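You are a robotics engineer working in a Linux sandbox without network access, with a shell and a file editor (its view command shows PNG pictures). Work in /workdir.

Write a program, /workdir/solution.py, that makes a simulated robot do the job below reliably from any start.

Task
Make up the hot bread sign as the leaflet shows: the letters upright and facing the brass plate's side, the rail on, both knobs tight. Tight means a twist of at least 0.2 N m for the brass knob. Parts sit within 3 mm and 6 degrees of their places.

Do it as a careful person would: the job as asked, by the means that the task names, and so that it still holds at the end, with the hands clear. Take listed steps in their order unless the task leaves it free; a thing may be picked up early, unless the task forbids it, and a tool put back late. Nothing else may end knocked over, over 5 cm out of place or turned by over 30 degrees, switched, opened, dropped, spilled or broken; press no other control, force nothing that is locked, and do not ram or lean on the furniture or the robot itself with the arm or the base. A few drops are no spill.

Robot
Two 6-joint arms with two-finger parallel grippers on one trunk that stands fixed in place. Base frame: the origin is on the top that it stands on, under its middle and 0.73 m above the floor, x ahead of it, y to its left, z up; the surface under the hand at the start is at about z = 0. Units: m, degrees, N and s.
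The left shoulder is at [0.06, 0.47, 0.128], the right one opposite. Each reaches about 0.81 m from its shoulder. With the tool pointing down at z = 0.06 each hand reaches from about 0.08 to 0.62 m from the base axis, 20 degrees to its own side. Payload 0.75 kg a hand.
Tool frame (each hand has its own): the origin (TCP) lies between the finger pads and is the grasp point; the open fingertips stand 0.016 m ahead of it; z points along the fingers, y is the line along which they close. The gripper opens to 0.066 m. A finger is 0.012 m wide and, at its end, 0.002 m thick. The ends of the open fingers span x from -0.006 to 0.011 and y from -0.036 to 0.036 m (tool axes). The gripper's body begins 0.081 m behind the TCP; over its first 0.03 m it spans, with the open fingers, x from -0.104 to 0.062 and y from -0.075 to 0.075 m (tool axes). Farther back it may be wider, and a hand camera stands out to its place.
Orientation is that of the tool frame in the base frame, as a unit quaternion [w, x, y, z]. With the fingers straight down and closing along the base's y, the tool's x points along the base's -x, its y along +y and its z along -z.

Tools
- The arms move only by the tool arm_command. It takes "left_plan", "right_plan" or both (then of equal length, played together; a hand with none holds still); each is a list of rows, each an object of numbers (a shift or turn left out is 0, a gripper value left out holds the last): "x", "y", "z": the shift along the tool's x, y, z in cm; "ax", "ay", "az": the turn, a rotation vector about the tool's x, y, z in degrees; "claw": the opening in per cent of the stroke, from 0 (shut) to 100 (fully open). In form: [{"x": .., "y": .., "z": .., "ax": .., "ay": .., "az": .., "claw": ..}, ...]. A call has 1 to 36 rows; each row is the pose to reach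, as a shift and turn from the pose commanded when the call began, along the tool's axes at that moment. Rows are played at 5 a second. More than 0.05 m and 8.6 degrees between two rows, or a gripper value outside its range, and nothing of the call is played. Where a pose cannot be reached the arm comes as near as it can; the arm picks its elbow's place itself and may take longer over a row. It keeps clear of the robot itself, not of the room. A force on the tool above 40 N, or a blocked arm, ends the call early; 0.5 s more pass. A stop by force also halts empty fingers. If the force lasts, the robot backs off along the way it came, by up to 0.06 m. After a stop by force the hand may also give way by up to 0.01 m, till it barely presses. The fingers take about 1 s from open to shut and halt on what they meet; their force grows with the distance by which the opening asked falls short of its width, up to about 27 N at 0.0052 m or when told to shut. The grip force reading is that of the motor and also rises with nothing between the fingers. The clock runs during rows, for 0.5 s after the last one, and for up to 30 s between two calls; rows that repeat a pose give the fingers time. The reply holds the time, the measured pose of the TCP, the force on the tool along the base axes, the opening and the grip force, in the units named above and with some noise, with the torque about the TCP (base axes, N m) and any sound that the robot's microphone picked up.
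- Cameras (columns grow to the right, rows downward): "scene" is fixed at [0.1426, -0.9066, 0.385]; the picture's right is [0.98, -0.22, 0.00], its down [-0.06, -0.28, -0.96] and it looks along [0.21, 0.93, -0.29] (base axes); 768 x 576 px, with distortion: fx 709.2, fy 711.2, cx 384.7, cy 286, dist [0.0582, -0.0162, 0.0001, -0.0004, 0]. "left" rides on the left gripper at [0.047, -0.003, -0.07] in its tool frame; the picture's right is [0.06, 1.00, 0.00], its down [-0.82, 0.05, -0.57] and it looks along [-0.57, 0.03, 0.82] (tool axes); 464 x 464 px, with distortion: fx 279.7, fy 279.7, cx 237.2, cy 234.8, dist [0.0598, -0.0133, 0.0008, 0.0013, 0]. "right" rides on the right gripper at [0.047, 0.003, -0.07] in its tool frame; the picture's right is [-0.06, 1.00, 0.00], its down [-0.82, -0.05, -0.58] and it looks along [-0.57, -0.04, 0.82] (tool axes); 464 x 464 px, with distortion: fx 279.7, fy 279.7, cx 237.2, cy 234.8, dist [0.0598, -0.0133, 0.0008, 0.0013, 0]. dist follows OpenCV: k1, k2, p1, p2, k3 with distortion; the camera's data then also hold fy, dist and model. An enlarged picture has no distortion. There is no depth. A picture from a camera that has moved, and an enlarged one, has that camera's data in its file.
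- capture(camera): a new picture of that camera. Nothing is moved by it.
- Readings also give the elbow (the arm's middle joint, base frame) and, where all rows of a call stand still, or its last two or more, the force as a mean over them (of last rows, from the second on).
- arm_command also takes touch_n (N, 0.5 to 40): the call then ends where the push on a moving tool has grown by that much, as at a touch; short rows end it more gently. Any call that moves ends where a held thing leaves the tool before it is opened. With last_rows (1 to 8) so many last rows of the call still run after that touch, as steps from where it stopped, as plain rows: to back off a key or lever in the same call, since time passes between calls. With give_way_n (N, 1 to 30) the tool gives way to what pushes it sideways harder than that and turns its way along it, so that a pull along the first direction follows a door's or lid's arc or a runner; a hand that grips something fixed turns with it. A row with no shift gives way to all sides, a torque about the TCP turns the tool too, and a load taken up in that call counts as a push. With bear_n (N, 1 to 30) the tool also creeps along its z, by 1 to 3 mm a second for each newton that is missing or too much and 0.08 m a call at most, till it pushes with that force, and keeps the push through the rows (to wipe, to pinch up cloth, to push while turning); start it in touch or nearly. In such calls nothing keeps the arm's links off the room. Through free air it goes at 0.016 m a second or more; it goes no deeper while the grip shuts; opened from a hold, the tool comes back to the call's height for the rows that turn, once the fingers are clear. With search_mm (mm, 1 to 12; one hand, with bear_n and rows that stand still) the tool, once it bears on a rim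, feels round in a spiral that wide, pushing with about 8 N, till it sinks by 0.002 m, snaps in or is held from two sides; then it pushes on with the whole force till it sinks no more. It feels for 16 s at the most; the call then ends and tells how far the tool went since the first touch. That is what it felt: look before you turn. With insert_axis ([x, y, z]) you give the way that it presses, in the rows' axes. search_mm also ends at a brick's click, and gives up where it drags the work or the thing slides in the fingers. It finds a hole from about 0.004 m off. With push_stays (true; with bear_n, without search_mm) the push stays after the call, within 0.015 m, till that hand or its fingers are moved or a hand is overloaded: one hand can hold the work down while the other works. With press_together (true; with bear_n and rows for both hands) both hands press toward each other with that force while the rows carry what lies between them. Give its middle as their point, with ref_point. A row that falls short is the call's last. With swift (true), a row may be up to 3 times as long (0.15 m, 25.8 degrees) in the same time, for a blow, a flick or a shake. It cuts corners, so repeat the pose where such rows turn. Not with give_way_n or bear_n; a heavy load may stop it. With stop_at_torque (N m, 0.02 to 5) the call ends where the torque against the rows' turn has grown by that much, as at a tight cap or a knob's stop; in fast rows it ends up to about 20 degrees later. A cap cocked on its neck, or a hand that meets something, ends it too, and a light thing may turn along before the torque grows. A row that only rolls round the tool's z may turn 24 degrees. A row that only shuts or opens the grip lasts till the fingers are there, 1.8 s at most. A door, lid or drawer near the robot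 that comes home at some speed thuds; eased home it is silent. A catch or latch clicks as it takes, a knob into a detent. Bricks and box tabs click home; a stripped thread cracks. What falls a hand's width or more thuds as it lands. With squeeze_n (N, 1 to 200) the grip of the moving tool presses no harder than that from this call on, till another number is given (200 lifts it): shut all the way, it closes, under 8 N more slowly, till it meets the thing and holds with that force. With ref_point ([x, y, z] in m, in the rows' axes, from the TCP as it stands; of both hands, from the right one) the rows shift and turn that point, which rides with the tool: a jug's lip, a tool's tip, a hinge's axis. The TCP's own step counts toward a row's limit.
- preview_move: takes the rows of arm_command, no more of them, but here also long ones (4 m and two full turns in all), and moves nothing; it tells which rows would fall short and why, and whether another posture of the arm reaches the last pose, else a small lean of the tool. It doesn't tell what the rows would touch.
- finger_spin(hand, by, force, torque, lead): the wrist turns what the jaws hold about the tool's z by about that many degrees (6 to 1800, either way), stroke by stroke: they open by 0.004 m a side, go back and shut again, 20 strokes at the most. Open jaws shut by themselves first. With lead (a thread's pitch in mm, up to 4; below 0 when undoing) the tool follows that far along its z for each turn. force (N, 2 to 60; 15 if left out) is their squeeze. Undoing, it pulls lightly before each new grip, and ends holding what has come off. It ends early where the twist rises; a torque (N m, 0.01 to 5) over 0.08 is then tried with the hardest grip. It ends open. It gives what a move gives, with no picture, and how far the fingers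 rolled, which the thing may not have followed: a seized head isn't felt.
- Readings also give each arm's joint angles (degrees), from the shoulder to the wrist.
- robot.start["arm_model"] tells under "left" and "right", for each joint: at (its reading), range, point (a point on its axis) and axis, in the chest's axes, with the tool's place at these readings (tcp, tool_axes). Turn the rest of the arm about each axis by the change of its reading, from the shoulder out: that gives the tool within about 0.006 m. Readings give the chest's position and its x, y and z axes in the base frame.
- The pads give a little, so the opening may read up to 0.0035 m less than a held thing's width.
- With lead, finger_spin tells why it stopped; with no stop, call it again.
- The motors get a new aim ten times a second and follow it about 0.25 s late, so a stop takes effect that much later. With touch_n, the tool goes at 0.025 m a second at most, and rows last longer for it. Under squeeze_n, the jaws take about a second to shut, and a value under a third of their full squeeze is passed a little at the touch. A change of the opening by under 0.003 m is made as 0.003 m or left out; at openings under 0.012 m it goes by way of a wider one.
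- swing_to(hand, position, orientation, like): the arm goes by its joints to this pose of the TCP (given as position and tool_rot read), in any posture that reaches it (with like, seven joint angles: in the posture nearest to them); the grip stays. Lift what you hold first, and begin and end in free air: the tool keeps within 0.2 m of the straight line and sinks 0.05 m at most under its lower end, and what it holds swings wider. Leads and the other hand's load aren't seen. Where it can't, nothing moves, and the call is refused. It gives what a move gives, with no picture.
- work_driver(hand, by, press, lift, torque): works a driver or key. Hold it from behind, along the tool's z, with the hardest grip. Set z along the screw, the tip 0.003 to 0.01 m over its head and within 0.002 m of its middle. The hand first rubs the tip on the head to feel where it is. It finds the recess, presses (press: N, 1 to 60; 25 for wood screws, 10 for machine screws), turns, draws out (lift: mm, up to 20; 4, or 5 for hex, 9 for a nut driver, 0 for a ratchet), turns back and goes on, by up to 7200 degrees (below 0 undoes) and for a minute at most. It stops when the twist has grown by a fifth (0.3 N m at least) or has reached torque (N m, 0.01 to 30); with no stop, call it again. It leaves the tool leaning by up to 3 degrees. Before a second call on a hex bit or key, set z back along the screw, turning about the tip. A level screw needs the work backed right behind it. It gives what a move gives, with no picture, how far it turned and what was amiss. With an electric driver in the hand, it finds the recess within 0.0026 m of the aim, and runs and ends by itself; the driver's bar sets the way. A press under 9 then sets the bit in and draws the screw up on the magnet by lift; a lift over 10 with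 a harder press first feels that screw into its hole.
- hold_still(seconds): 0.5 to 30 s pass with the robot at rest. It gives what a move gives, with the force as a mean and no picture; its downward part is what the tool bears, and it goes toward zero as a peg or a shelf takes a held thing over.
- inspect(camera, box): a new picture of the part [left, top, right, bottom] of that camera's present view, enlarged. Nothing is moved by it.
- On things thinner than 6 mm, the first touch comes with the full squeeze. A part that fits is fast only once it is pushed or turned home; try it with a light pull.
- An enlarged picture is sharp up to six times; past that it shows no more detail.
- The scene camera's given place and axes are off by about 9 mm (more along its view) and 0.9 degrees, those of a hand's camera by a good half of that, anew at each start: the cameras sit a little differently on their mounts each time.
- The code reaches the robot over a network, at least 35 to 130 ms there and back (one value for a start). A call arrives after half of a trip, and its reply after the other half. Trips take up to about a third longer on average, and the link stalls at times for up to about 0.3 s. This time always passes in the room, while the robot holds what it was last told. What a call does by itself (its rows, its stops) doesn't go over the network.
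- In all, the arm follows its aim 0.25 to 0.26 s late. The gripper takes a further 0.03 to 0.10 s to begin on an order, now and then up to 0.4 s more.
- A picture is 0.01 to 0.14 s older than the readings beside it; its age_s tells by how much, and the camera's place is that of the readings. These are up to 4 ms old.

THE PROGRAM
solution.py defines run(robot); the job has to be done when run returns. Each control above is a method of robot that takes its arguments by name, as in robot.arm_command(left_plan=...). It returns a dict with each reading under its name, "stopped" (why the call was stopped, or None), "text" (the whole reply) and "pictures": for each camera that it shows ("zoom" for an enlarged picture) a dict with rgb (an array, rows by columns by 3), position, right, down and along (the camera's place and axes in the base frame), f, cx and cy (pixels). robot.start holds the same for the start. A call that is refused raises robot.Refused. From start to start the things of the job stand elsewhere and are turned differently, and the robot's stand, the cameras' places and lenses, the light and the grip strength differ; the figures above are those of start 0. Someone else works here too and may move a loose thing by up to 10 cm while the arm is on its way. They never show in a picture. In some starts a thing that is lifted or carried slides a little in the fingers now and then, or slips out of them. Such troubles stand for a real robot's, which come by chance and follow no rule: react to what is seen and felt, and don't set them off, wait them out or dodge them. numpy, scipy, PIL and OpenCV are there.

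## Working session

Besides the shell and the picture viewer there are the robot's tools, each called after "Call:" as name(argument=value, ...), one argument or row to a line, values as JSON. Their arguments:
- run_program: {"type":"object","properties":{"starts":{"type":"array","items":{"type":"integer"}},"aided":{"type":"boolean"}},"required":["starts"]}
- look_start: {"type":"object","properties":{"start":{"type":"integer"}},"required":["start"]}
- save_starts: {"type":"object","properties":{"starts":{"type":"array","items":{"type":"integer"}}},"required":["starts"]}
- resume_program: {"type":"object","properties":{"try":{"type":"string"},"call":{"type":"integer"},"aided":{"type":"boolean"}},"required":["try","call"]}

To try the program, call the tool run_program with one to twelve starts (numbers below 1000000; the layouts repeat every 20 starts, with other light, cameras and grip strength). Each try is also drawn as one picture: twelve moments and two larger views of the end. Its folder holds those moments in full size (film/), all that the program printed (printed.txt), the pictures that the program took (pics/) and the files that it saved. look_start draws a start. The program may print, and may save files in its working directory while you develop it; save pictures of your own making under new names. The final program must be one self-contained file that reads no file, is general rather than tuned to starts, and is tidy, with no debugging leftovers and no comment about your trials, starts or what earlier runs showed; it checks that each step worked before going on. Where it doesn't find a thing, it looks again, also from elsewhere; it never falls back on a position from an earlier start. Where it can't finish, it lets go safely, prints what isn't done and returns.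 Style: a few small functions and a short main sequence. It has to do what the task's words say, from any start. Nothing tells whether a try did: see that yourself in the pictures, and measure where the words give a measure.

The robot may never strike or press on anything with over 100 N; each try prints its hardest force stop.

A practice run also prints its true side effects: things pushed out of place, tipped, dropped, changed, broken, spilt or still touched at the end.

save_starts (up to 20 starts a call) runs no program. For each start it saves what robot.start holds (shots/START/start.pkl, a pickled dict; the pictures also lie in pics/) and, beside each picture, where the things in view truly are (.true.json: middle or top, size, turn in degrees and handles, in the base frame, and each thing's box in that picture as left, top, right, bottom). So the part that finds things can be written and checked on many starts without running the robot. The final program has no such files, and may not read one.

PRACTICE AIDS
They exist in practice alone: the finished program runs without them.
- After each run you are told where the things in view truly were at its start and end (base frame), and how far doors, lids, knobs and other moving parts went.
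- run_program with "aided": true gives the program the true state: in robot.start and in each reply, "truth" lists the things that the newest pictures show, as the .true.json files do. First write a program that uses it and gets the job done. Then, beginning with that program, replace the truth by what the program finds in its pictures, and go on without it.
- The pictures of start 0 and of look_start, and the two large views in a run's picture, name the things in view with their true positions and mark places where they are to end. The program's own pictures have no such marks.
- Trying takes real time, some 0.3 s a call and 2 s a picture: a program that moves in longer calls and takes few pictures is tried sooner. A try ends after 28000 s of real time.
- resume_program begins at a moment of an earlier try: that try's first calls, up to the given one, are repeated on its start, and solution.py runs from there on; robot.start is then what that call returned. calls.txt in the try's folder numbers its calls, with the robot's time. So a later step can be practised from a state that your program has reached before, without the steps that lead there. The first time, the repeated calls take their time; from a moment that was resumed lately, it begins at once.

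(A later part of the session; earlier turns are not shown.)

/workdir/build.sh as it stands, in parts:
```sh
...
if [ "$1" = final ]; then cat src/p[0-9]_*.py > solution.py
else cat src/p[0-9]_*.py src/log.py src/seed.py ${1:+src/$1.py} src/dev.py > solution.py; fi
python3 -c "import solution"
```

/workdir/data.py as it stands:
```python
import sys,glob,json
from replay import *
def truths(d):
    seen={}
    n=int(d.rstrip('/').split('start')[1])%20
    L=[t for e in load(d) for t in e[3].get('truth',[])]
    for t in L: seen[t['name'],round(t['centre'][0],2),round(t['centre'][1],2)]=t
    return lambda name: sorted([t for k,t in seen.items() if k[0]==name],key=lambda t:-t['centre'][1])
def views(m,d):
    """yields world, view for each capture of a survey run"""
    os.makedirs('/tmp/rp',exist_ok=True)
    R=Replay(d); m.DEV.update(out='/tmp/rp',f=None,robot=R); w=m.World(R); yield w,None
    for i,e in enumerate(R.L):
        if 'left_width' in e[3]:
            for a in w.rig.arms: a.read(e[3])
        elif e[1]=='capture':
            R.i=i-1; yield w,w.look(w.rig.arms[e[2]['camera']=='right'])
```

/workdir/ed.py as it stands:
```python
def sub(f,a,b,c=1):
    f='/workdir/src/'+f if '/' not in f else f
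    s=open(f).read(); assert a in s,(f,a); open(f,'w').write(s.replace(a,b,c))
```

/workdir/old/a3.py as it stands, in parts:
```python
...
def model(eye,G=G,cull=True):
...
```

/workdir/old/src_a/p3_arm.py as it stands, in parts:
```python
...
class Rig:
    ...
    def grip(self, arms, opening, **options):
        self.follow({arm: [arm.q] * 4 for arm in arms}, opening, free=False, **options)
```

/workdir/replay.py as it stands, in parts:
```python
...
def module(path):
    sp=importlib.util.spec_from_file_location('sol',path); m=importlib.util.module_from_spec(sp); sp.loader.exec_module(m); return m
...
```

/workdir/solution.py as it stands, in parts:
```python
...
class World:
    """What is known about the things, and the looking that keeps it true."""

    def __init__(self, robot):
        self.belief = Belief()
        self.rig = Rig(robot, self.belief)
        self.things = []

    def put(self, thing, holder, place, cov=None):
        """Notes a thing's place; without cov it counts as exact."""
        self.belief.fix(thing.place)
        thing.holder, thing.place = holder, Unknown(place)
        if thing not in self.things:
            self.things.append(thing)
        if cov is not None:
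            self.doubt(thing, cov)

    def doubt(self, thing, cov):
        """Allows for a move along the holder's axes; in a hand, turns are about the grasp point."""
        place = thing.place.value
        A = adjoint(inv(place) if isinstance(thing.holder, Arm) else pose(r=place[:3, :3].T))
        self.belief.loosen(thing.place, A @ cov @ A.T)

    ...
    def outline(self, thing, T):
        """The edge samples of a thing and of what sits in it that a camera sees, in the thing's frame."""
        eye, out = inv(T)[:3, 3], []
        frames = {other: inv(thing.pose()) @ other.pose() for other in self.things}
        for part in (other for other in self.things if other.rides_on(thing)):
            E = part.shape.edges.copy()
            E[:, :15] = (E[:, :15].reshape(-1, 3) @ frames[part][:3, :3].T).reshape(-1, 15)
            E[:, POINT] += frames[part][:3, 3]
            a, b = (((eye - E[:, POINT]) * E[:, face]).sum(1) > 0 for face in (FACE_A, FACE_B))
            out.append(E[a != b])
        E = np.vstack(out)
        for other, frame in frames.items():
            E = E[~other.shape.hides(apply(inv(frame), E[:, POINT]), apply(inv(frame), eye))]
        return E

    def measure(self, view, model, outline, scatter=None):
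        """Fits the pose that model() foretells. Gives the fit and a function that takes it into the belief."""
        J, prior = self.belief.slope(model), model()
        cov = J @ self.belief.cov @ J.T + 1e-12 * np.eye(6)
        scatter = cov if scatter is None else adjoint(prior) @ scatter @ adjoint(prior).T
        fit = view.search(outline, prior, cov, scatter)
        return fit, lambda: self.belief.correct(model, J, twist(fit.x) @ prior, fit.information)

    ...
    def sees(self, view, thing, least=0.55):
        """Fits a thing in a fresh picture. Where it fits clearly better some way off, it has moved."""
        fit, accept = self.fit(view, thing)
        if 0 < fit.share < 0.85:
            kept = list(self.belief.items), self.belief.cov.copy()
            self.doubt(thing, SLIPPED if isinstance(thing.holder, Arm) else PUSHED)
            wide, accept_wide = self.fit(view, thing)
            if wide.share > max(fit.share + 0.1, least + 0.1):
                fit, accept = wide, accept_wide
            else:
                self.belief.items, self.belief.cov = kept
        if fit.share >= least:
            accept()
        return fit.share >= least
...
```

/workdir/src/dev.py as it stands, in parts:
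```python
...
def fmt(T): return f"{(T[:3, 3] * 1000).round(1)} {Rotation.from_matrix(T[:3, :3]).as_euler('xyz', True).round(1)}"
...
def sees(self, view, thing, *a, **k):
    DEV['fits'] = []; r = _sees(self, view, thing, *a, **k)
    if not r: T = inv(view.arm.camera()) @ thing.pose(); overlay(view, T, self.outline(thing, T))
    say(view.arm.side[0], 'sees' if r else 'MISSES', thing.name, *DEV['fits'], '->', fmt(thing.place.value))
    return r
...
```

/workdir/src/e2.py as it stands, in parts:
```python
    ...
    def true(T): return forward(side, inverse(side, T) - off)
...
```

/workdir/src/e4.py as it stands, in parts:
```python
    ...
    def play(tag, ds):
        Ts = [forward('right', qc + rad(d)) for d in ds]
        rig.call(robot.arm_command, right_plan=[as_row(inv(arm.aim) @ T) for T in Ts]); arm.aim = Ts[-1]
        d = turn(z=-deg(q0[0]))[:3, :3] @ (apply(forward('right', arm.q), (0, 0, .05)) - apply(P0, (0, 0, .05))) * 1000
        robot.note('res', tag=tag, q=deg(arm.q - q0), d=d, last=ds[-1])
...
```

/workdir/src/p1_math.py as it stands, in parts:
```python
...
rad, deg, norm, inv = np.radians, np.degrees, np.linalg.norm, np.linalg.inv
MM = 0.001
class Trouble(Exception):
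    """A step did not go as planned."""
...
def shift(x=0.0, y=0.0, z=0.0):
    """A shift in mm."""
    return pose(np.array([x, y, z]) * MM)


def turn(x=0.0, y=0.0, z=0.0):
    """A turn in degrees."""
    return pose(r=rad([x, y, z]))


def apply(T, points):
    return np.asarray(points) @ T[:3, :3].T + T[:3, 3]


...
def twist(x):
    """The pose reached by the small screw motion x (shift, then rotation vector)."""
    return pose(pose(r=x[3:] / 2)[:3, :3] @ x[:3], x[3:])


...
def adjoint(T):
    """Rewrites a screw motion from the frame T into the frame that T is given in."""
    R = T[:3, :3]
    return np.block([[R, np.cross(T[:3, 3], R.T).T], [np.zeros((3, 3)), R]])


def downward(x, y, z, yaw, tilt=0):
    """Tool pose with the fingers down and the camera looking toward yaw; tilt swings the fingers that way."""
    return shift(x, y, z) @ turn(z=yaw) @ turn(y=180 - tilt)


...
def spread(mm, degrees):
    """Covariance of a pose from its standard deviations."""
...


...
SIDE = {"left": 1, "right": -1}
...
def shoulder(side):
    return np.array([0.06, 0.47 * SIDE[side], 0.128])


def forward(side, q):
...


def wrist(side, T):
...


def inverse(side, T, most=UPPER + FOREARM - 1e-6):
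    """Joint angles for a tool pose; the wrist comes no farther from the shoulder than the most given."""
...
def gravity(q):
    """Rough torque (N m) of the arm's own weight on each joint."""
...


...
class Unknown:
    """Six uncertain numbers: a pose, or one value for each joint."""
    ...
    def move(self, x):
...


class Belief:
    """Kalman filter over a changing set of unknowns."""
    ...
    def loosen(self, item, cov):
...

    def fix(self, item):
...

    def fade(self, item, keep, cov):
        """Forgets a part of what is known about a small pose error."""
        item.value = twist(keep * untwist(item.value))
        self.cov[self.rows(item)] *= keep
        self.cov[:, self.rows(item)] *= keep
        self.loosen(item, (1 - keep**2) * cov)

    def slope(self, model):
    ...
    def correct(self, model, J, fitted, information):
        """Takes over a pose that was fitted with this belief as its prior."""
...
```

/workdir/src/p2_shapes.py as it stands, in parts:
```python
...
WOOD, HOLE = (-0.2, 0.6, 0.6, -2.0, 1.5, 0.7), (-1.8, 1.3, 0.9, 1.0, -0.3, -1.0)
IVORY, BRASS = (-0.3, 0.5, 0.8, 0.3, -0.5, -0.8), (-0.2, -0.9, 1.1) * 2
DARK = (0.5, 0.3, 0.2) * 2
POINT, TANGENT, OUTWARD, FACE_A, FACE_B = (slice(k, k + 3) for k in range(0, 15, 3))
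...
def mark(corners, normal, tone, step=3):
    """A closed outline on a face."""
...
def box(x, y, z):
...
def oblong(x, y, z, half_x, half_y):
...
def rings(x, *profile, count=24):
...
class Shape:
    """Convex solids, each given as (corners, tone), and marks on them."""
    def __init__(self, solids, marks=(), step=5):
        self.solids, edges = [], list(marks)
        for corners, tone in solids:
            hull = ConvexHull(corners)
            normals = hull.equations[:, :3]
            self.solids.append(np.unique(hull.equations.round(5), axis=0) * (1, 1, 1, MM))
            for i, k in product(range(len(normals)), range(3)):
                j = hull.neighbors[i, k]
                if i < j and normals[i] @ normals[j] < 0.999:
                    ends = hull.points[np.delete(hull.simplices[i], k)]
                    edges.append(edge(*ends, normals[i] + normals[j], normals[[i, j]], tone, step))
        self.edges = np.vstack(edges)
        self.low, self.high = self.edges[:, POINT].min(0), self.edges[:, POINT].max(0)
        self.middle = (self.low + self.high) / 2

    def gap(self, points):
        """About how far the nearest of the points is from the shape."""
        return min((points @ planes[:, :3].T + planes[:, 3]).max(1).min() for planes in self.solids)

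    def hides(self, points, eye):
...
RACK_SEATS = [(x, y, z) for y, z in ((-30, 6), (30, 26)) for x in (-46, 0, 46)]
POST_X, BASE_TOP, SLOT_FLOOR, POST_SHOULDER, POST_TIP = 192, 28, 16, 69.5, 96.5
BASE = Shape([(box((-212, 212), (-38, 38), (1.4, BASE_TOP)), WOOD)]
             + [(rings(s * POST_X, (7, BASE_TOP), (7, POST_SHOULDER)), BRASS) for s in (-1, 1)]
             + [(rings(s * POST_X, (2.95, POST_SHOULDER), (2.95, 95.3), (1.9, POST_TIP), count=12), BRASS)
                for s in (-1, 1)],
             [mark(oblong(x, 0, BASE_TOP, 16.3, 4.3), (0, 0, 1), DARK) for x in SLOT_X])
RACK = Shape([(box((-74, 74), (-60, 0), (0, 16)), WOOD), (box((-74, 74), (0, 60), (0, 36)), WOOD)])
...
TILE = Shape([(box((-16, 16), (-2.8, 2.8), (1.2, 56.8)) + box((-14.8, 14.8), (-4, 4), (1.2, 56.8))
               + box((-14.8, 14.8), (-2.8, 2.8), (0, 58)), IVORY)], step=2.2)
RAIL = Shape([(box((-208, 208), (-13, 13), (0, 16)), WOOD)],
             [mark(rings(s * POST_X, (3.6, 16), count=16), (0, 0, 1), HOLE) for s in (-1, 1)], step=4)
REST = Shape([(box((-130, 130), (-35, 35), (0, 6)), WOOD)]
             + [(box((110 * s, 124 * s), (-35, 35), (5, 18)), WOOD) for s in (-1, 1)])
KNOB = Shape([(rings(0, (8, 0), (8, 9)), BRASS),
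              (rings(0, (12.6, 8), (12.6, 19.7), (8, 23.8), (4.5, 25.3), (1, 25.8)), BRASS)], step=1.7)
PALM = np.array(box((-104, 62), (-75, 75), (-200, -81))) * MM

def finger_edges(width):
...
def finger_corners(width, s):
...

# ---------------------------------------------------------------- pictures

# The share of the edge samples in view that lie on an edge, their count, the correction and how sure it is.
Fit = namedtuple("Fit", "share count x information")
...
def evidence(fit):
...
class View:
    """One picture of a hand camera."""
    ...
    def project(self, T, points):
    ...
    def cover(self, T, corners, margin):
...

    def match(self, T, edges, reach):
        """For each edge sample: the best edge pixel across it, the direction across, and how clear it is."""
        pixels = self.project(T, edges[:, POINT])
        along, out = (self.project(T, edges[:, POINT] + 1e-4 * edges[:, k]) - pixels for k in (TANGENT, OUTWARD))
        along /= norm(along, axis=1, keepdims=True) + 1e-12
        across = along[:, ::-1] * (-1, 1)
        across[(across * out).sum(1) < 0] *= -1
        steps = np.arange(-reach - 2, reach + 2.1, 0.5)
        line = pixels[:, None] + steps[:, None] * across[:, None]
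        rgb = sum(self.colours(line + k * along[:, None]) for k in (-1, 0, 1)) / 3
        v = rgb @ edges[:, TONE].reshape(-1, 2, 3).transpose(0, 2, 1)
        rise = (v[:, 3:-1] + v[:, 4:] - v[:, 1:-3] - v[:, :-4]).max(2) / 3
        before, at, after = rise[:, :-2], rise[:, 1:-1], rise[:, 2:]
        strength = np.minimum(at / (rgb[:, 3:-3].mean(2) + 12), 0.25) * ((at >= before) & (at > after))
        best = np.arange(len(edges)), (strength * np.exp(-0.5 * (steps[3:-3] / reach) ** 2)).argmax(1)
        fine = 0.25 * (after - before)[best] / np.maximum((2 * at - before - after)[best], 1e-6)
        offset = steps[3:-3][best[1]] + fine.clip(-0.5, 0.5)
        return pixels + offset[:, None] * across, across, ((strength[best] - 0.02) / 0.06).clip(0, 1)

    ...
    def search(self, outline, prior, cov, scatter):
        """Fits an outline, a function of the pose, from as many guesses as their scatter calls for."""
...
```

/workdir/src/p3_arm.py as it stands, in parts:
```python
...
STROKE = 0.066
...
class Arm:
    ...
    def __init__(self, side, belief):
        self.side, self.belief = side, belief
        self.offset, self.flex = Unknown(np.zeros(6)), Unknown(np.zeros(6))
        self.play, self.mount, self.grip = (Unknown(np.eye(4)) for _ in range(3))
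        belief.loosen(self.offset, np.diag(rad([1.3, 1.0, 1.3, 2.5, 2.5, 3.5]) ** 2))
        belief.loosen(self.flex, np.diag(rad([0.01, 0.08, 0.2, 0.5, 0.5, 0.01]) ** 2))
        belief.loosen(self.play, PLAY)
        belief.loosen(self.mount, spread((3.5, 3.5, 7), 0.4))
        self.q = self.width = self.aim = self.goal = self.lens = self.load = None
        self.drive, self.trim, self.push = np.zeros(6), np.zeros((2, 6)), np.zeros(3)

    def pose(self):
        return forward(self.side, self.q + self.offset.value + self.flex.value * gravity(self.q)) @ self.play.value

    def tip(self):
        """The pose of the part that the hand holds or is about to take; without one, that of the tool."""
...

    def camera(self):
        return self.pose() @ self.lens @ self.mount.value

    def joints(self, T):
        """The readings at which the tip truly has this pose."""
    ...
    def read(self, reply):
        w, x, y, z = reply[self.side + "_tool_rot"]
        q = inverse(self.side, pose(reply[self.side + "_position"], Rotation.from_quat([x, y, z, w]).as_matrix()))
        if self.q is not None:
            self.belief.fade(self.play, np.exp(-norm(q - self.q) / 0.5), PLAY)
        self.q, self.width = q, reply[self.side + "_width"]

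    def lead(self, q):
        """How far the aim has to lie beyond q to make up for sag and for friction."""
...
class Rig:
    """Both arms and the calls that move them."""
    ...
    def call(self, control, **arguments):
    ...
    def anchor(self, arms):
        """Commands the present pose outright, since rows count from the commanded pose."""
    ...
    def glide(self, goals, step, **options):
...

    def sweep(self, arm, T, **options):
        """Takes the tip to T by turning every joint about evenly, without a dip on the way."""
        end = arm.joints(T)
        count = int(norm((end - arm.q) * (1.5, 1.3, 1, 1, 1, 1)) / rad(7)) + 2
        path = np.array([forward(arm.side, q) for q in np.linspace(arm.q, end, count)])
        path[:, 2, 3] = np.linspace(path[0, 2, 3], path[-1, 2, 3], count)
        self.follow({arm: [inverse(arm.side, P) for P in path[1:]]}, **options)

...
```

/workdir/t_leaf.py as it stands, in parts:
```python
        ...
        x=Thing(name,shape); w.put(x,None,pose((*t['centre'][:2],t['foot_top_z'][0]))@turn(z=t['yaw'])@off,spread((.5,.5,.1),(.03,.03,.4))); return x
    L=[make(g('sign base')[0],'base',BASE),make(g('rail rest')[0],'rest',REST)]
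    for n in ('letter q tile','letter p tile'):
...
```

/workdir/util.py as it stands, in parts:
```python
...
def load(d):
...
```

View /workdir/pics/m.png

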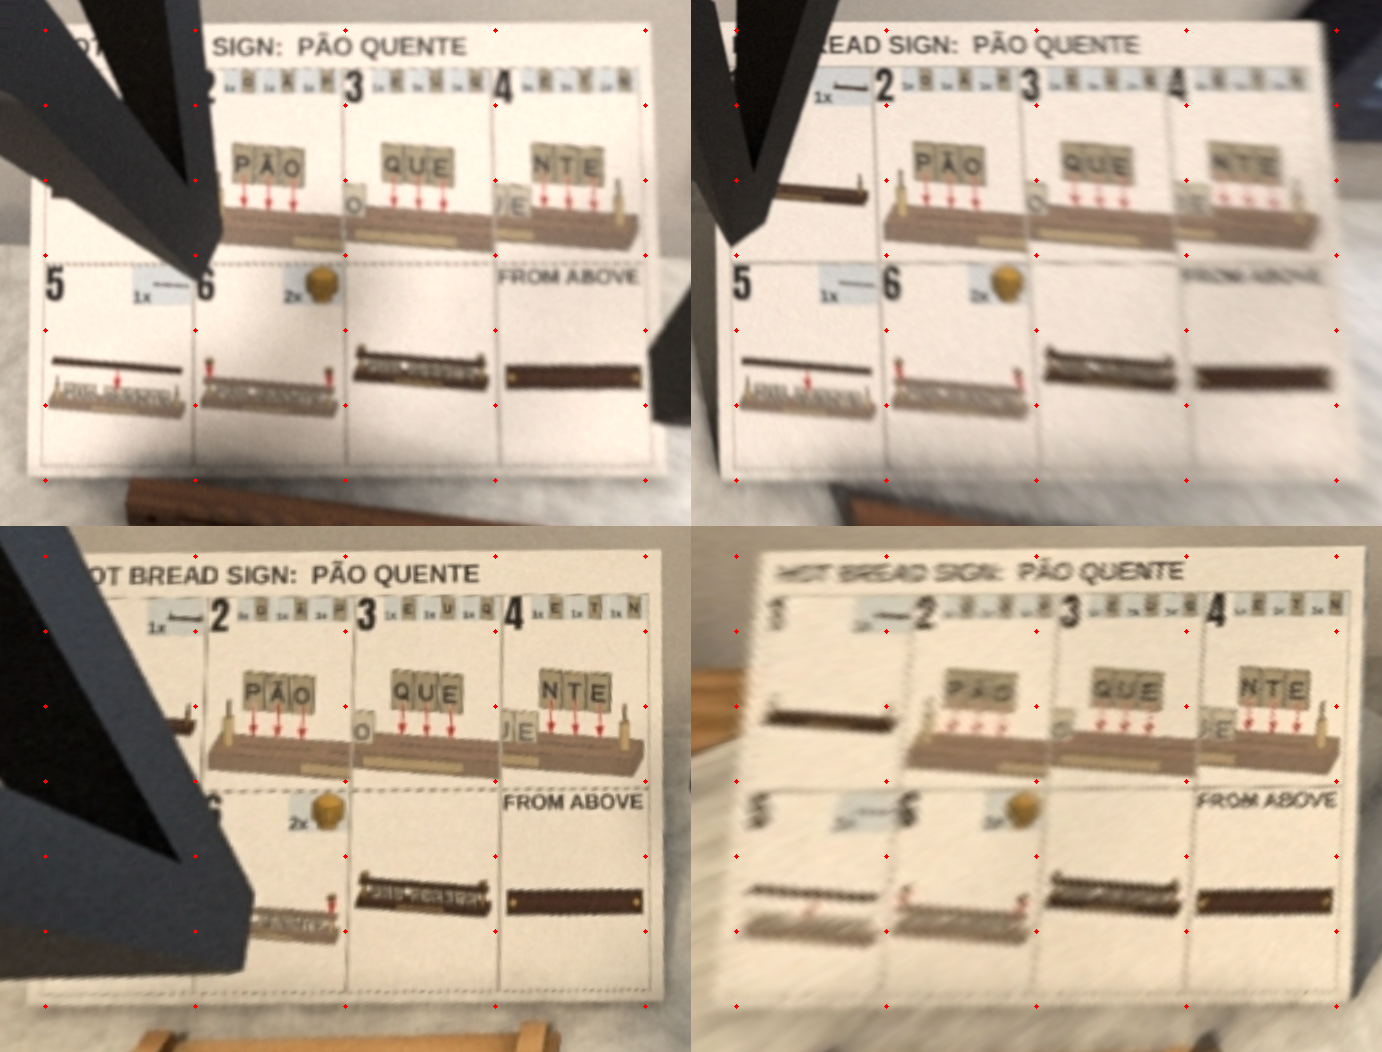

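```bash
cd /workdir && python3 - <<'E'
from ed import sub
f='p2_shapes.py'
sub(f,'DARK = (0.5, 0.3, 0.2) * 2','DARK, PAPER = (0.5, 0.3, 0.2) * 2, (-0.5, -0.5, -0.3) * 2')
sub(f,'''        self.low, self.high = self.edges[:, POINT].min(0), self.edges[:, POINT].max(0)
        self.middle = (self.low + self.high) / 2

    def gap(self, points):
        """About how far the nearest of the points is from the shape."""
        return min((points @ planes[:, :3].T + planes[:, 3]).max(1).min() for planes in self.solids)
''','''        points = self.edges[:, POINT]
        self.points = points[np.unique((points / 0.008).round(), axis=0, return_index=True)[1]]
        self.middle, self.size = (points.min(0) + points.max(0)) / 2, np.ptp(points, axis=0)

    def gaps(self, points):
        """About how far each point is from the shape, up to 0.05 m."""
        out = np.full(points.shape[:-1], 0.05)
        near = (np.abs(points - self.middle) < self.size / 2 + 0.05).all(-1)
        for planes in self.solids if near.any() else ():
            out[near] = np.minimum(out[near], (points[near] @ planes[:, :3].T + planes[:, 3]).max(1))
        return out

    def lying(self, *turns):
        """For each turn, the pose in which the shape lies on the table with its middle over the origin."""
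        return [pose((*-apply(T, self.middle)[:2], -apply(T, self.edges[:, POINT])[:, 2].min())) @ T for T in turns]
''')
sub(f,'''             [mark(rings(s * POST_X, (3.6, 16), count=16), (0, 0, 1), HOLE) for s in (-1, 1)], step=4)''',
'''             [mark(rings(s * POST_X, (3.6, 8 + 8 * up), count=16), (0, 0, up), HOLE)
              for s, up in product((-1, 1), repeat=2)], step=4)''')
sub(f,'''PALM = np.array''','''SHEET = turn(x=65)
LEAFLET = Shape([([*apply(SHEET, oblong(0, 146, 0, 210, 146)), (-210, 125, 0), (210, 125, 0)], PAPER)],
                [mark(apply(SHEET, oblong(x, y, 0, 49, 63.5)), SHEET[:3, 2], PAPER, step=12)
                 for x, y in product((-150, -50, 50, 150), (73, 201))], step=12)
FIXTURES = Shape([(rings(0, (50, 0), (50, 45), (34, 105), count=12), DARK),
                  (rings(0, (22, 90), count=8) + rings(-130, (22, 500), count=8), DARK)]
                 + [(np.add(rings(60, (r, 0), (r, z), count=12), (0, y, 0)), DARK)
                    for y in (-470, 470) for r, z in ((104, 14), (60, 170))], step=15)
PALM = np.array''')
sub(f,'''

# ---------------------------------------------------------------- pictures''','''

@lru_cache(maxsize=None)
def hand_shape(width):
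    fingers = [(finger_corners(width, s) / MM, DARK) for s in (-1, 1)]
    return Shape(fingers + [(PALM / MM, DARK), (box((30, 66), (-23, 23), (-90, -58)), DARK)], step=8)


# ---------------------------------------------------------------- pictures''')
sub(f,'''    def match(self, T, edges, reach):''','''    def tints(self):
        """Hue and saturation of each pixel, with the marble top as white."""
        logs = np.log(cv2.GaussianBlur(self.rgb, (0, 0), 1) + 6)
        near = logs[:len(logs) // 3].reshape(-1, 3)
        red, green, blue = np.moveaxis(logs - np.median(near[near[:, 1] >= np.median(near[:, 1])], 0), 2, 0)
        return deg(np.arctan2(green - blue, red - green)), np.hypot(green - blue, red - green) + 1e-6

    def match(self, T, edges, reach):''')
f='p3_arm.py'
sub(f,'''    def pose(self):
        return forward(self.side, self.q + self.offset.value + self.flex.value * gravity(self.q)) @ self.play.value
''','''    def pose(self, q=None):
        q = self.q if q is None else q
        return forward(self.side, q + self.offset.value + self.flex.value * gravity(q)) @ self.play.value
''')
sub(f,'''    def camera(self):
        return self.pose() @ self.lens @ self.mount.value

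''','')
sub(f,'''self.q = self.width = self.aim = self.goal = self.lens = self.load = None''','''self.q = self.width = self.torque = self.aim = self.goal = self.lens = self.load = None
        self.knows_fingers = False''')
sub(f,'''        self.q, self.width = q, reply[self.side + "_width"]
''','''        self.q, self.width = q, reply[self.side + "_width"]
        self.torque = -forward(self.side, q)[:3, 2] @ reply[self.side + "_wrist_torque"]
''')
sub(f,'''    def sweep(self, arm, T, **options):''','''    def back(self, arms, mm, T=None, **options):
        """Draws each hand back along its fingers, from where it is or from where its tip would be at T."""
        self.glide({arm: pose(-mm * MM * arm.pose()[:3, 2]) @ (arm.tip() if T is None else T) for arm in arms},
                   15, **options)

    def sweep(self, arm, T, **options):''')
open('src/p3_arm.py','a').write('''
    def roll(self, arm, degrees):
        """Rolls the wrist alone."""
        rows = [{"az": float(a)} for a in np.linspace(0, degrees, int(abs(degrees) / 23.5) + 2)[1:]]
        arm.aim = arm.aim @ turn(z=degrees)
        stopped = self.call(self.robot.arm_command, **{arm.side + "_plan": rows})["stopped"]
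        if stopped:
            self.anchor([arm])
            raise Trouble(f"the wrist was stopped: {stopped}")
''')
E
cat > src/p4_world.py <<'E'


# ---------------------------------------------------------------- the things on the table

def holds_of(grips):
    """One-handed holds. A hold gives, for each hand, the tool's pose in the part's frame."""
    return [{side: grip} for grip in grips for side in SIDE]


class Thing:
    """Something on the table (no holder), in another thing or in a hand.

    It is sought as a patch (length, width and height above the table) of its tint (hue, the hue's spread,
    saturation). Its rests are the poses in which it may lie there.
    """
    name, shape = "robot", FIXTURES

    def __init__(self):
        self.holder, self.place = None, Unknown(None)

    def pose(self):
        return self.holder.pose() @ self.place.value if self.holder else self.place.value

    def centre(self):
        return apply(self.pose(), self.shape.middle)

    def root(self):
        return self.holder if isinstance(self.holder, Thing) else self

    def known(self):
        return self.root().place.value is not None


class Base(Thing):
    name, shape, tint, patch = "base", BASE, (30, 12, 0.32), (424, 80, 22)
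    rests = BASE.lying(turn(), turn(z=180))


class Rack(Thing):
    name, shape, tint, patch = "letter rack", RACK, (54, 8, 0.39), (150, 122, 22)
    rests = RACK.lying(*(turn(z=yaw) for yaw in range(0, 360, 90)))


class Rest(Thing):
    name, shape, tint, patch = "rail rest", REST, (54, 8, 0.39), (260, 72, 6)
    rests = REST.lying(turn())


class Leaflet(Thing):
    name, shape, tint, patch = "leaflet", LEAFLET, (42, 20, 0.17), (290, 40, 146)
    rests = [turn(z=yaw) @ shift(-50, -68) for yaw in (0, 180)]


class Part(Thing):
    """A thing that goes into the base, where it sinks by its depth once it is aimed within its aim (mm)."""
    headroom, tips = 60, [turn()]


class Tile(Part):
    name, shape, tint, patch = "tile", TILE, (72, 22, 0.09), (58, 32, 8)
    rests = TILE.lying(turn())
    seating_holds = holds = holds_of(downward(0, 0, 50, yaw, tilt) @ shift(x=-3)
                                     for yaw in (0, 180) for tilt in (0, 12, 22))
    depth, aim = BASE_TOP - SLOT_FLOOR, 0.45


class Rail(Part):
    name, shape, tint, patch = "rail", RAIL, (34, 12, 0.36), (416, 28, 20)
    rests = RAIL.lying(turn(), turn(x=90)) + [shift(z=18)]
    seating_holds = [{side: turn(z=yaw + 90 * SIDE[side]) @ downward(-x, 0, 18.5, 0) for side, x in zip(SIDE, xs)}
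                     for yaw in (90, 270) for xs in product((152, 176, 194), repeat=2)]
    holds = seating_holds
    depth, aim, headroom = POST_TIP - POST_SHOULDER, 0.6, 120


class Knob(Part):
    name, shape, tint, patch = "knob", KNOB, (74, 7, 0.6), (24, 24, 14)
    rests = KNOB.lying(turn())
    seating_holds = holds_of(downward(0, 0, 21, yaw) for yaw in range(0, 360, 30))
    holds = holds_of(downward(0, 0, 14, yaw, tilt) @ shift(z=-7) for yaw in range(0, 360, 30) for tilt in (0, 25))
    depth, aim = 5.5, 0.6


PUSHED, SLIPPED = spread((8, 8, 0), (0, 0, 3)), spread((3, 0.7, 5), (2, 9, 2))


class World:
    """What is known about the things, and the looking that keeps it true."""

    def __init__(self, robot):
        self.belief = Belief()
        self.rig = Rig(robot, self.belief)
        self.base, self.rail, self.rest, self.leaflet = Base(), Rail(), Rest(), Leaflet()
        self.racks, self.knobs, self.tiles = [Rack(), Rack()], [Knob(), Knob()], [Tile() for _ in range(12)]
        self.things = [Thing(), self.base, self.rail, self.rest, self.leaflet, *self.racks, *self.knobs, *self.tiles]
        self.put(self.things[0], None, np.eye(4))
        for tile, (rack, seat) in zip(self.tiles, product(self.racks, RACK_SEATS)):
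            self.put(tile, rack, shift(*seat))

    def poses(self, but=None):
        return {thing: thing.pose() for thing in self.things if thing.known() and thing is not but}

    def put(self, thing, holder, place, cov=None):
        """Notes a thing's place; without cov it counts as exact."""
        self.belief.fix(thing.place)
        thing.holder, thing.place = holder, Unknown(place)
        if cov is not None:
            self.doubt(thing, cov)

    def lose(self, thing):
        self.put(thing, None, None)

    def doubt(self, thing, cov):
        """Allows for a move along the holder's axes; in a hand, turns are about the grasp point."""
        place = thing.place.value
        A = adjoint(inv(place) if isinstance(thing.holder, Arm) else pose(thing.shape.middle, place[:3, :3].T))
        self.belief.loosen(thing.place, A @ cov @ A.T)

    def look(self, arm, box=None):
        """A new picture, or an enlarged part of one; its camera() gives the best guess of where it was taken."""
        if box:
            view = View(self.rig.robot.inspect(camera=arm.side, box=box)["pictures"]["zoom"])
        else:
            view = View(self.rig.robot.capture(camera=arm.side)["pictures"][arm.side])
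        if arm.lens is None:
            arm.lens = inv(forward(arm.side, arm.q)) @ view.reading
        q = arm.q = inverse(arm.side, view.reading @ inv(arm.lens))
        view.arm, view.camera = arm, lambda: arm.pose(q) @ arm.lens @ arm.mount.value
        if not arm.knows_fingers:
            fit, accept = self.measure(view, lambda: inv(arm.lens @ arm.mount.value), lambda T: finger_edges(arm.width))
            if fit.share > 0.7:
                accept()
                arm.knows_fingers = True
        if arm.load:
            arm.load.holder, arm.load.place = arm, arm.grip
        for hand in self.rig.arms:
            for corners in [finger_corners(hand.width, s) for s in (-1, 1)] + [PALM] * (hand is not arm):
                view.cover(inv(view.camera()) @ hand.pose(), corners, 3)
        return view

    def hidden(self, points, eye, but=None):
        """Which of these points some known thing hides from the eye."""
        return np.any([thing.shape.hides(apply(inv(T), points), apply(inv(T), eye))
                       for thing, T in self.poses(but).items()], axis=0)

    def outline(self, thing, T):
        """The edge samples of a thing and of what sits in it that a camera sees, in the thing's frame."""
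        eye, out = inv(T)[:3, 3], []
        for part in (other for other in self.things if thing in (other, other.holder)):
            E, frame = part.shape.edges.copy(), inv(thing.pose()) @ part.pose()
            E[:, :15] = (E[:, :15].reshape(-1, 3) @ frame[:3, :3].T).reshape(-1, 15)
            E[:, POINT] += frame[:3, 3]
            a, b = (((eye - E[:, POINT]) * E[:, face]).sum(1) > 0 for face in (FACE_A, FACE_B))
            out.append(E[a != b])
        E = np.vstack(out)
        return E[~self.hidden(apply(thing.pose(), E[:, POINT]), apply(thing.pose(), eye))]

    def measure(self, view, model, outline, scatter=None):
        """Fits the pose that model() foretells. Gives the fit and a function that takes it into the belief."""
        J, prior = self.belief.slope(model), model()
        cov = J @ self.belief.cov @ J.T + 1e-12 * np.eye(6)
        scatter = cov if scatter is None else adjoint(prior) @ scatter @ adjoint(prior).T
        fit = view.search(outline, prior, cov, scatter)
        return fit, lambda: self.belief.correct(model, J, twist(fit.x) @ prior, fit.information)

    def fit(self, view, thing, scatter=None):
        return self.measure(view, lambda: inv(view.camera()) @ thing.pose(), lambda T: self.outline(thing, T), scatter)

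    def sees(self, view, thing, least=0.55):
        """Fits a thing in a fresh picture. Where it fits clearly better some way off, it has moved."""
        fit, accept = self.fit(view, thing)
        if 0 < fit.share < 0.85:
            undo = self.belief.checkpoint()
            self.doubt(thing, SLIPPED if isinstance(thing.holder, Arm) else PUSHED)
            wide, accept_wide = self.fit(view, thing)
            if wide.share > max(fit.share, least) + 0.1 and evidence(wide) > evidence(fit):
                fit, accept = wide, accept_wide
            else:
                undo()
        if fit.share >= least:
            accept()
        return fit.share >= least
E
python3 - <<'E'
from ed import sub
sub('p1_math.py','''    def fade(self''','''    def checkpoint(self):
        """Gives a function that brings the belief back to what it is now."""
        items, values, cov = list(self.items), [item.value for item in self.items], self.cov.copy()

        def undo():
            self.items, self.cov = list(items), cov.copy()
            for item, value in zip(items, values):
                item.value = value

        return undo

    def fade(self''')
sub('dev.py','view.arm.camera()','view.camera()')
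E
cat > src/p5_plan.py <<'E'


# ---------------------------------------------------------------- planning

LIMITS = rad([(-115, -85, -88, -150, -95, -165), (115, 66, 80, 150, 120, 165)])
CARRY_HEIGHT, LOOKOUT_HEIGHT = 0.195, 400


def excess(value, easy, most):
    """A cost that is nil up to the easy value, one at the most that will do and endless beyond."""
    part = np.maximum((value - easy) / (most - easy), 0)
    return np.where(part > 1, np.inf, part**2)


def span(part, hold):
    """The part's width between the fingers."""
    across = next(iter(hold.values()))[:3, 1]
    return round(float(np.ptp(part.shape.edges[:, POINT] @ across)), 3)


def opening_for(part, hold):
    return span(part, hold) + 0.018


def clearance(shape, T, obstacles):
    gaps = [0.05]
    for other, place in obstacles.items():
        D = inv(place) @ T
        if norm(apply(D, shape.middle) - other.shape.middle) < (norm(shape.size) + norm(other.shape.size)) / 2:
            gaps += [other.shape.gaps(apply(D, shape.points)).min(), shape.gaps(apply(inv(D), other.shape.points)).min()]
    return min(gaps)


def strain(side, T, obstacles, opening=STROKE, headroom=0):
    """How awkward a tool pose is; endless where it is out of reach or too near something."""
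    cost = excess(max(norm(wrist(side, shift(z=z) @ T)) for z in (0, headroom)), 0.53, 0.598)
    cost += excess(apply(T, PALM)[:, 2].min(), 0.03, 0.008) + 6 * (1 + T[2, 2])
    if cost < np.inf:
        cost += excess(inverse(side, T), 0.6 * LIMITS, LIMITS).sum()
    if cost < np.inf:
        cost += excess(clearance(hand_shape(opening), T, obstacles), 0.02, 0.0015)
    return float(cost)


def effort(part, hold, T, obstacles):
    """The strain of holding a part at T."""
    opening = opening_for(part, hold)
    return sum(strain(side, T @ grip, obstacles, opening, part.headroom) for side, grip in hold.items())


def free_spots(part, obstacles):
    """Poses on the table between the arms where the part may be put down, each with a cost."""
    spots = []
    places = np.array(list(product(range(90, 440, 15), range(-150, 151, 15), [0]))) * MM
    far = np.max([norm(places - shoulder(side), axis=1) for side in SIDE], axis=0)
    for yaw, rest in product(range(0, 360, 30), part.rests[:1]):
        T = turn(z=yaw) @ rest
        points = places[:, None] + apply(T, part.shape.points[::3])
        room = np.min([other.shape.gaps(apply(inv(P), points)).min(1) for other, P in obstacles.items()], axis=0)
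        costs = excess(room, 0.04, 0.008) + 2 * far
        for _ in range(6):
            k = costs.argmin()
            spots.append((costs[k], pose(places[k]) @ T))
            costs[norm(places - places[k], axis=1) < 0.04] = np.inf
    return spots


def cheapest(options, extra):
    """Of options that begin with a cost, the best one once extra(option) is added to that; None if none will do."""
    best, least = None, np.inf
    for option in sorted(options, key=lambda option: option[0]):
        cost = option[0] + extra(option) if option[0] < least else np.inf
        if cost < least:
            best, least = (cost, *option[1:]), cost
    return best


def ways_to(part, holds, goals, obstacles):
    """For each hold that gets the part to one of the goals: the cost, the hold and the best goal."""
    found = [(hold, cheapest(goals, lambda goal: effort(part, hold, goal[1], obstacles))) for hold in holds]
    return [(goal[0], hold, goal[1]) for hold, goal in found if goal]


def route(world, part, seats):
    """How to hold the part and where to take it next: to one of the seats, or else to a stop on the way there."""
    obstacles, start = world.poses(but=part), part.pose()
    ways = ways_to(part, part.seating_holds, [(0, T) for T in seats], obstacles)
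    for stops in range(3):
        way = cheapest(ways, lambda way: effort(part, way[1], start, obstacles))
        if way:
            return way[1], way[2], stops
        onward = [(cost, T, cheapest(ways, lambda way: effort(part, way[1], T, obstacles)))
                  for cost, T in free_spots(part, obstacles) if cost < np.inf]
        ways = ways_to(part, part.holds, [(cost + way[0], T) for cost, T, way in onward if way], obstacles)
    raise Trouble(f"the {part.name} cannot be gripped where it lies")


# ---------------------------------------------------------------- getting about

def raised(arm, T):
    """The tip pose T, lifted as far as it takes to pass over everything and drawn in to stay within reach."""
    tool = T @ inv(arm.grip.value)
    tool[2, 3] = max(tool[2, 3], CARRY_HEIGHT)
    return forward(arm.side, inverse(arm.side, tool, 0.585)) @ arm.grip.value


def fly(rig, arm, T, **options):
    if arm.way(raised(arm, arm.tip())) > 0.02:
        rig.move([arm], raised(arm, arm.tip()), step=25)
    rig.sweep(arm, raised(arm, T), **options)


def park(rig, but=()):
    for arm in rig.arms:
        T = downward(260, 490 * SIDE[arm.side], 300, 0) @ arm.grip.value
        if arm not in but and arm.way(T) > 0.05:
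            fly(rig, arm, T)


def gaze(world, point, yaws, arms=None, height=LOOKOUT_HEIGHT, slants=(6, 16, 26, 36, 44), away=None):
    """Takes a picture of a point, looking toward one of the yaws at one of the slants; None if it cannot."""
    obstacles, options = {thing: T for thing, T in world.poses().items() if not isinstance(thing.holder, Arm)}, []
    for arm, yaw, slant in product(arms or world.rig.arms, yaws, slants):
        eye = pose((*point[:2], height * MM)) @ turn(z=yaw) @ shift(x=(point[2] / MM - height) * np.tan(rad(slant)))
        T = eye @ downward(0, 0, 0, 0, slant - 16) @ shift(-47, 0, 70)
        if away is None or norm(eye[:3, 3] - away) > 0.13:
            options.append((arm.way(T @ arm.grip.value), arm, T))
    best = cheapest(options, lambda option: strain(option[1].side, option[2], obstacles))
    if best is None:
        return None
    _, arm, T = best
    park(world.rig, but=[arm])
    fly(world.rig, arm, T @ arm.grip.value, opening=None if arm.load else STROKE)
    return world.look(arm)
E
cat > src/p6_find.py <<'E'


# ---------------------------------------------------------------- finding things

CELL = 4
TABLE = np.stack(np.meshgrid(np.arange(-100, 760, CELL), np.arange(-720, 720, CELL), 0, indexing="ij"), -1)[:, :, 0] * MM
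LOOKOUTS = [(260, 60, 0), (260, 400, 0), (480, 380, 0), (480, 80, -15), (60, 230, -75), (330, 60, -90),
            (380, 520, -75), (450, 250, -75), (200, 330, 60), (150, 0, -30)]
ANY_YAW = range(0, 360, 30)


def patch_filter(length, width, yaw):
    """Weights that reward a patch of this size and fine its colour round about."""
    reach = int(np.hypot(length, width) / 2 / CELL) + 6
    x, y = np.mgrid[-reach:reach + 1, -reach:reach + 1] * CELL
    c, s = np.cos(rad(yaw)), np.sin(rad(yaw))
    outside = np.maximum(np.abs(c * x + s * y) - length / 2, np.abs(c * y - s * x) - width / 2)
    inner, ring = outside < 0, (outside > 6) & (outside < 18)
    return (inner / inner.sum() - 0.7 * ring / ring.sum()).astype(np.float32)


def sightings(world, view, thing):
    """The few places where a picture most clearly shows a patch of the thing's size and tint."""
    (length, width, height), (hue, hue_spread, saturation) = thing.patch, thing.tint
    hues, saturations = view.tints()
    likeness = np.exp(-0.5 * ((hues - hue) / hue_spread) ** 2 - 2 * np.log(saturations / saturation) ** 2)
    points, camera = TABLE + (0, 0, height * MM), view.camera()
    pixels = view.project(inv(camera), points.reshape(-1, 3)).reshape(*TABLE.shape[:2], 2).astype(np.float32)
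    top = cv2.remap((likeness - 0.15) * view.clear, pixels, None, cv2.INTER_LINEAR)
    yaws = np.linspace(0, 180, length // 7, endpoint=False)
    scores = np.array([cv2.filter2D(top, -1, patch_filter(length, width, yaw), borderType=cv2.BORDER_CONSTANT)
                       for yaw in yaws])
    best, side = scores.max(0), length // CELL // 2 * 2 + 1
    peaks = np.argwhere((best > 0.2) & (best == cv2.dilate(best, np.ones((min(side, 21),) * 2))))
    peaks = [(i, j) for i, j in peaks if not world.hidden(points[i, j][None], camera[:3, 3])[0]]
    return [pose(TABLE[i, j]) @ turn(z=yaws[scores[:, i, j].argmax()])
            for i, j in sorted(peaks, key=lambda peak: -best[peak])[:3]]


def lay(world, thing, T, views):
    """Puts a thing near T and fits it in each of the pictures in turn."""
    world.put(thing, None, T, spread((30, 30, 0.2), (0.05, 0.05, 10)))
    fits, scatter = [], spread((5, 5, 0.01), (0.01, 0.01, 4))
    for view in views:
        fit, accept = world.fit(view, thing, None if fits else scatter)
        accept()
        fits.append(fit)
    return fits


def recognise(world, thing, place, views):
    """Tries each way in which the thing may lie at a place, and keeps the best if every picture bears it out."""
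    undo, trials = world.belief.checkpoint(), []
    for rest in thing.rests:
        trials.append((lay(world, thing, place @ rest, views), place @ rest))
        undo()
    fits, T = max(trials, key=lambda trial: sum(map(evidence, trial[0])))
    world.lose(thing)
    good = all(fit.share > 0.55 and fit.count > 30 for fit in fits)
    if good and len(views) > 1:
        lay(world, thing, T, views)
    return good


def spot(world, view, thing):
    """Seeks a thing in a picture. It counts as found once a second picture, taken from elsewhere, agrees."""
    for place in sightings(world, view, thing):
        if recognise(world, thing, place, [view]):
            second = gaze(world, apply(place, (0, 0, thing.patch[2] * MM)), ANY_YAW, away=view.camera()[:3, 3])
            if second and recognise(world, thing, place, [view, second]):
                return


def find(world, things, first=()):
    """Looks over the table from one lookout after another until all of the things are found."""
    lookouts = [(point, ANY_YAW, None) for point in first]
    for batch, arm in product((LOOKOUTS[:4], LOOKOUTS[4:]), world.rig.arms):
        s = SIDE[arm.side]
        lookouts += [((x * MM, s * y * MM, 0), [s * yaw + d for d in (-20, 0, 20)], [arm]) for x, y, yaw in batch]
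    for lookout in lookouts:
        missing = [thing for thing in things if not thing.known()]
        view = gaze(world, *lookout) if missing else None
        for thing in missing if view else ():
            spot(world, view, thing)
E
echo 'def run(robot): pass' > src/e0.py; sed -i 's# src/seed.py##' build.sh; ./build.sh e0
cat > t_find.py <<'E'
from data import *
import time
m=module('solution.py'); globals().update({k:v for k,v in vars(m).items() if k[0]!='_' and k not in('run','load')})
m.overlay=lambda *a,**k:None
def one(d):
    g=truths(d); V=views(m,d); w,_=next(V); vs=[v for _,v in V][2:]; out=[d]
    tr={'base':[t['centre'] for t in g('sign base')],'rail':[t['centre'] for t in g('sign rail')],'rail rest':[t['centre'] for t in g('rail rest')],'knob':[t['centre'] for t in g('brass knob')],
        'letter rack':[apply(pose(t['centre'])@turn(z=t['yaw']),(0,.03,0)) for t in g('letter q tile')+g('letter p tile')],'leaflet':[apply(pose(t['centre'])@turn(z=t['yaw']),(0.05,-.028,0)) for t in g('leaflet')]}
    for th in (w.base,w.racks[0],w.rail,w.rest,w.leaflet,w.knobs[0]):
        line=[];good=[]
        for i,v in enumerate(vs):
            for p in sightings(w,v,th):
                e=min([norm(p[:2,3]-c[:2]) for c in tr[th.name]] or [0])/MM
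                undo=w.belief.checkpoint(); R=[]
                for r in th.rests: R.append(lay(w,th,p@r,[v])[0]); undo()
                w.lose(th); f=max(R,key=evidence); ok=f.share>.55 and f.count>30
                if ok: good.append((v,p))
                if ok or e<45: line.append(f"{i}{'' if ok and e<45 else '!' if ok else '-'}:{e:.0f}/{f.share*100:.0f}/{f.count}")
        r=None
        for (v,p),(v2,p2) in product(good,good):
            if norm(p[:3,3]-p2[:3,3])<.08 and norm(v.camera()[:3,3]-v2.camera()[:3,3])>.13:
                r=recognise(w,th,p,[v,v2])
                if r: break
        if th is w.base:
            for v in vs: w.sees(v,th)
        out.append(f"  {th.name[-5:]} {fmt(pose(th.centre(),th.pose()[:3,:3])) if r else r} {' '.join(line)}")
    return '\n'.join(' '.join(o.split()) for o in out)
if __name__=='__main__':
    import multiprocessing as mp
    cv2.setNumThreads(1)
    for r in mp.Pool(2).imap(one,sys.argv[1:]): print(r)
E
export OMP_NUM_THREADS=1 OPENBLAS_NUM_THREADS=1; time python3 t_find.py runs/016_start5[0124]
```

```text
runs/016_start50
base [205.6 89.2 47.4] [ 0. -0. 85.] 0:18/87/226 3:19/94/572 4:29/94/271 5:34/93/441 11:18/96/400 13:27/85/579
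rack [244.6 430.9 17.9] [ -0. 0. -105.8] 0:1/98/477 4-:29/38/310 5:20/92/401 7:5/83/365 8:7/98/233 12:7/94/466 13:31/68/359
rail [409.6 56.7 12.9] [90. -0. 84.8] 2:7/91/260 3:9/93/193 3!:68/92/188 5:4/94/219 6:4/94/260 7:10/95/260 10:12/92/235 11:11/84/223 13:4/93/260 14:7/100/260 14!:331/61/260 15:14/99/260 15!:396/61/260
rest [340.7 67.3 8.9] [ 0. -0. 90.5] 2:6/85/127 3:6/86/179 4:6/76/62 4!:424/69/120 5:6/90/165 6:4/87/104 7:2/85/97 8!:342/72/73 8!:431/64/78 10:4/90/144 11:11/76/123 13:6/92/164 13!:675/55/167 15:32/75/94
aflet None 2-:21/46/347 3-:5/44/265 6-:5/36/126 7-:8/43/92 10-:12/38/231 11-:4/46/404 14-:9/31/430 15-:16/36/303
knob [365.7 380. 12.9] [-0. -0. -1.2] 0:5/73/62 1:1/100/62 2!:359/91/80 3:10/83/58 3!:378/89/78 5:5/86/77 5!:355/86/70 6:5/100/50 6!:386/56/79 7:5/69/62 8:5/100/62 11:9/85/67 11!:330/88/77 13:5/88/77 13!:244/56/78
runs/016_start51
base [221.6 120.9 47.5] [ -0. 0. -87.4] 0:6/86/283 3:3/96/510 4:43/83/289 5:5/95/386 5!:141/58/579 6!:49/75/309 6:43/92/273 11:13/97/379 13:24/95/574
rack [257.2 501.2 17.8] [ -0. 0. -78.9] 0:3/98/469 3:19/96/206 5:16/94/398 7:7/90/446 7!:315/56/213 8:9/93/400 11:6/91/445 12:5/91/453 13:34/81/390 14:3/86/306
rail [352.4 102.7 25.9] [ 0. -0. 93.8] 2:36/77/195 3:9/93/255 5:27/85/192 6:3/79/135 6!:173/70/123 7:1/86/260 10:1/87/185 11:13/68/175 13:9/69/260 14!:76/56/154 14!:245/63/260 15:3/73/260 15!:284/65/260
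rest False 3!:413/60/104 12!:390/67/90
aflet None 2-:13/55/336 3:10/57/345 6-:13/35/430 7-:18/46/82 10-:13/46/341 11-:21/46/368 14-:14/28/430 15-:14/25/362
knob [ 357. -248. 12.9] [-0. 0. -1.6] 2!:348/88/79 2:4/95/56 3!:397/87/78 4:3/100/62 5:4/100/77 5!:310/90/42 6!:257/56/78 7:4/92/78 8:4/81/59 9:6/100/36 10:1/100/62 10!:447/68/78 11:4/100/69 11!:466/89/77 12:5/90/78 14:5/100/62 15:5/77/71
runs/016_start52
base [278.1 -3. 47.6] [ 0. 0.1 -89.6] 0!:71/90/169 2:32/96/314 3:32/96/377 5:40/91/552 10:36/96/317 11:38/94/419 12:41/95/233 12!:180/81/225 13!:50/93/515 14!:47/91/255 14!:232/64/282 14!:228/64/282
rack [240.1 380.6 17.9] [ 0. 0. -73.8] 0:2/92/475 3:17/99/97 5:28/82/397 7:3/83/336 8:4/98/473 11:16/92/136 13:20/88/398 15:7/96/279
rail [168.5 -29.2 7.8] [ 0. -0. 88.8] 3:6/93/260 5:4/74/260 6:12/90/142 6!:128/82/142 8:8/75/102 11:4/91/260 12:0/82/107 12!:196/66/111 13!:72/63/216 13:6/74/203 14:14/94/76 14!:116/100/68 14!:474/63/260 15!:544/64/260
rest [375.9 20.1 8.9] [ 0. -0. 90.2] 0!:719/81/62 2:4/88/165 3:4/85/166 5:4/88/164 5!:392/64/140 6:0/87/116 7:4/86/148 8!:347/71/145 10:4/81/165 11:8/77/164 13:4/92/164 14:6/86/102 15:9/73/103
aflet None 2-:10/50/331 3-:9/50/369 6-:5/33/126 7-:10/38/106 10-:5/45/318 11-:5/51/422 14-:9/27/430 15-:17/31/117
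knob [351.7 267.7 12.9] [-0. -0. 3.9] 0:5/94/66 1:5/100/62 2!:290/90/79 2:5/85/62 3:3/74/78 3!:324/87/77 3:13/100/36 5:5/87/78 6:5/95/62 7:5/79/71 8:3/62/71 9:5/70/64 10:3/81/70 10:5/73/70 10!:276/78/77 11!:320/79/76 13:5/55/78 14:4/89/62 15:9/65/72
runs/016_start54
base [308.4 -28.1 47.6] [ -0. -0. -90.] 2:43/100/210 3:33/97/428 4:38/95/280 4!:225/59/308 5:22/92/575 10:32/98/266 11:16/97/475 12:12/96/327 12!:112/80/287 13:24/96/480 14:31/95/249 14!:237/65/277
rack [317.6 319.7 17.8] [ -0. 0. -55.2] 0:10/94/451 3:23/96/237 5:25/60/395 6:17/73/267 8:4/96/475 15:9/95/326
rail [516.5 44. 7.9] [-0. 0. 88.6] 1:9/96/109 2:4/93/260 3:6/93/181 3!:65/82/211 5:9/97/161 5!:148/90/135 6:9/94/260 7:12/93/260 10:4/95/181 11:5/92/240 13:9/88/173 13!:136/89/116 14:16/90/260 15:20/91/260
rest [440.4 -55.6 8.9] [ 0. -0. 89.5] 0-:0/55/88 0:0/77/88 0:0/77/88 1-:0/47/115 2:0/86/166 3:0/84/166 5:0/90/164 5-:0/48/157 6:0/88/87 7:0/93/162 7-:0/48/152 8-:0/47/175 8-:0/40/156 9:0/80/63 9-:0/44/59 9:0/66/55 10:0/78/166 11:0/96/125 13:0/81/147 13-:0/51/179 13-:0/46/148 14:0/92/164 14-:0/50/167 14-:0/46/169 15:0/91/163 15-:0/46/170 15-:0/43/168
aflet None 2-:0/50/301 3-:0/51/396 3:0/66/59 3-:0/19/430 4-:0/32/15 5-:0/13/325 5-:0/14/419 6-:0/33/126 7-:0/37/319 7-:0/44/280 8-:0/44/162 8-:0/16/380 10-:0/53/330 10-:0/21/44 11-:0/48/273 11-:0/23/333 13-:0/18/266 13-:0/28/419 14-:0/30/386 14-:0/19/126 15-:0/33/371 15-:0/19/96 15-:0/35/64
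knob [582.7 261. 12.9] [-0. -0. 4.4] 0:11/75/79 1:7/80/59 2:7/92/72 2:7/93/70 2!:361/89/78 3:7/98/65 3!:383/85/78 5:7/89/71 6:7/79/68 7:7/92/80 10:7/89/62 10!:331/84/78 11-:11/47/76 11:7/97/65 11!:356/87/78 13:7/100/62 13!:290/69/79 14-:11/51/78 14:9/84/55 15-:7/52/77 15:11/58/82
real	1m22.728s
user	2m34.865s
sys	0m0.684s
```

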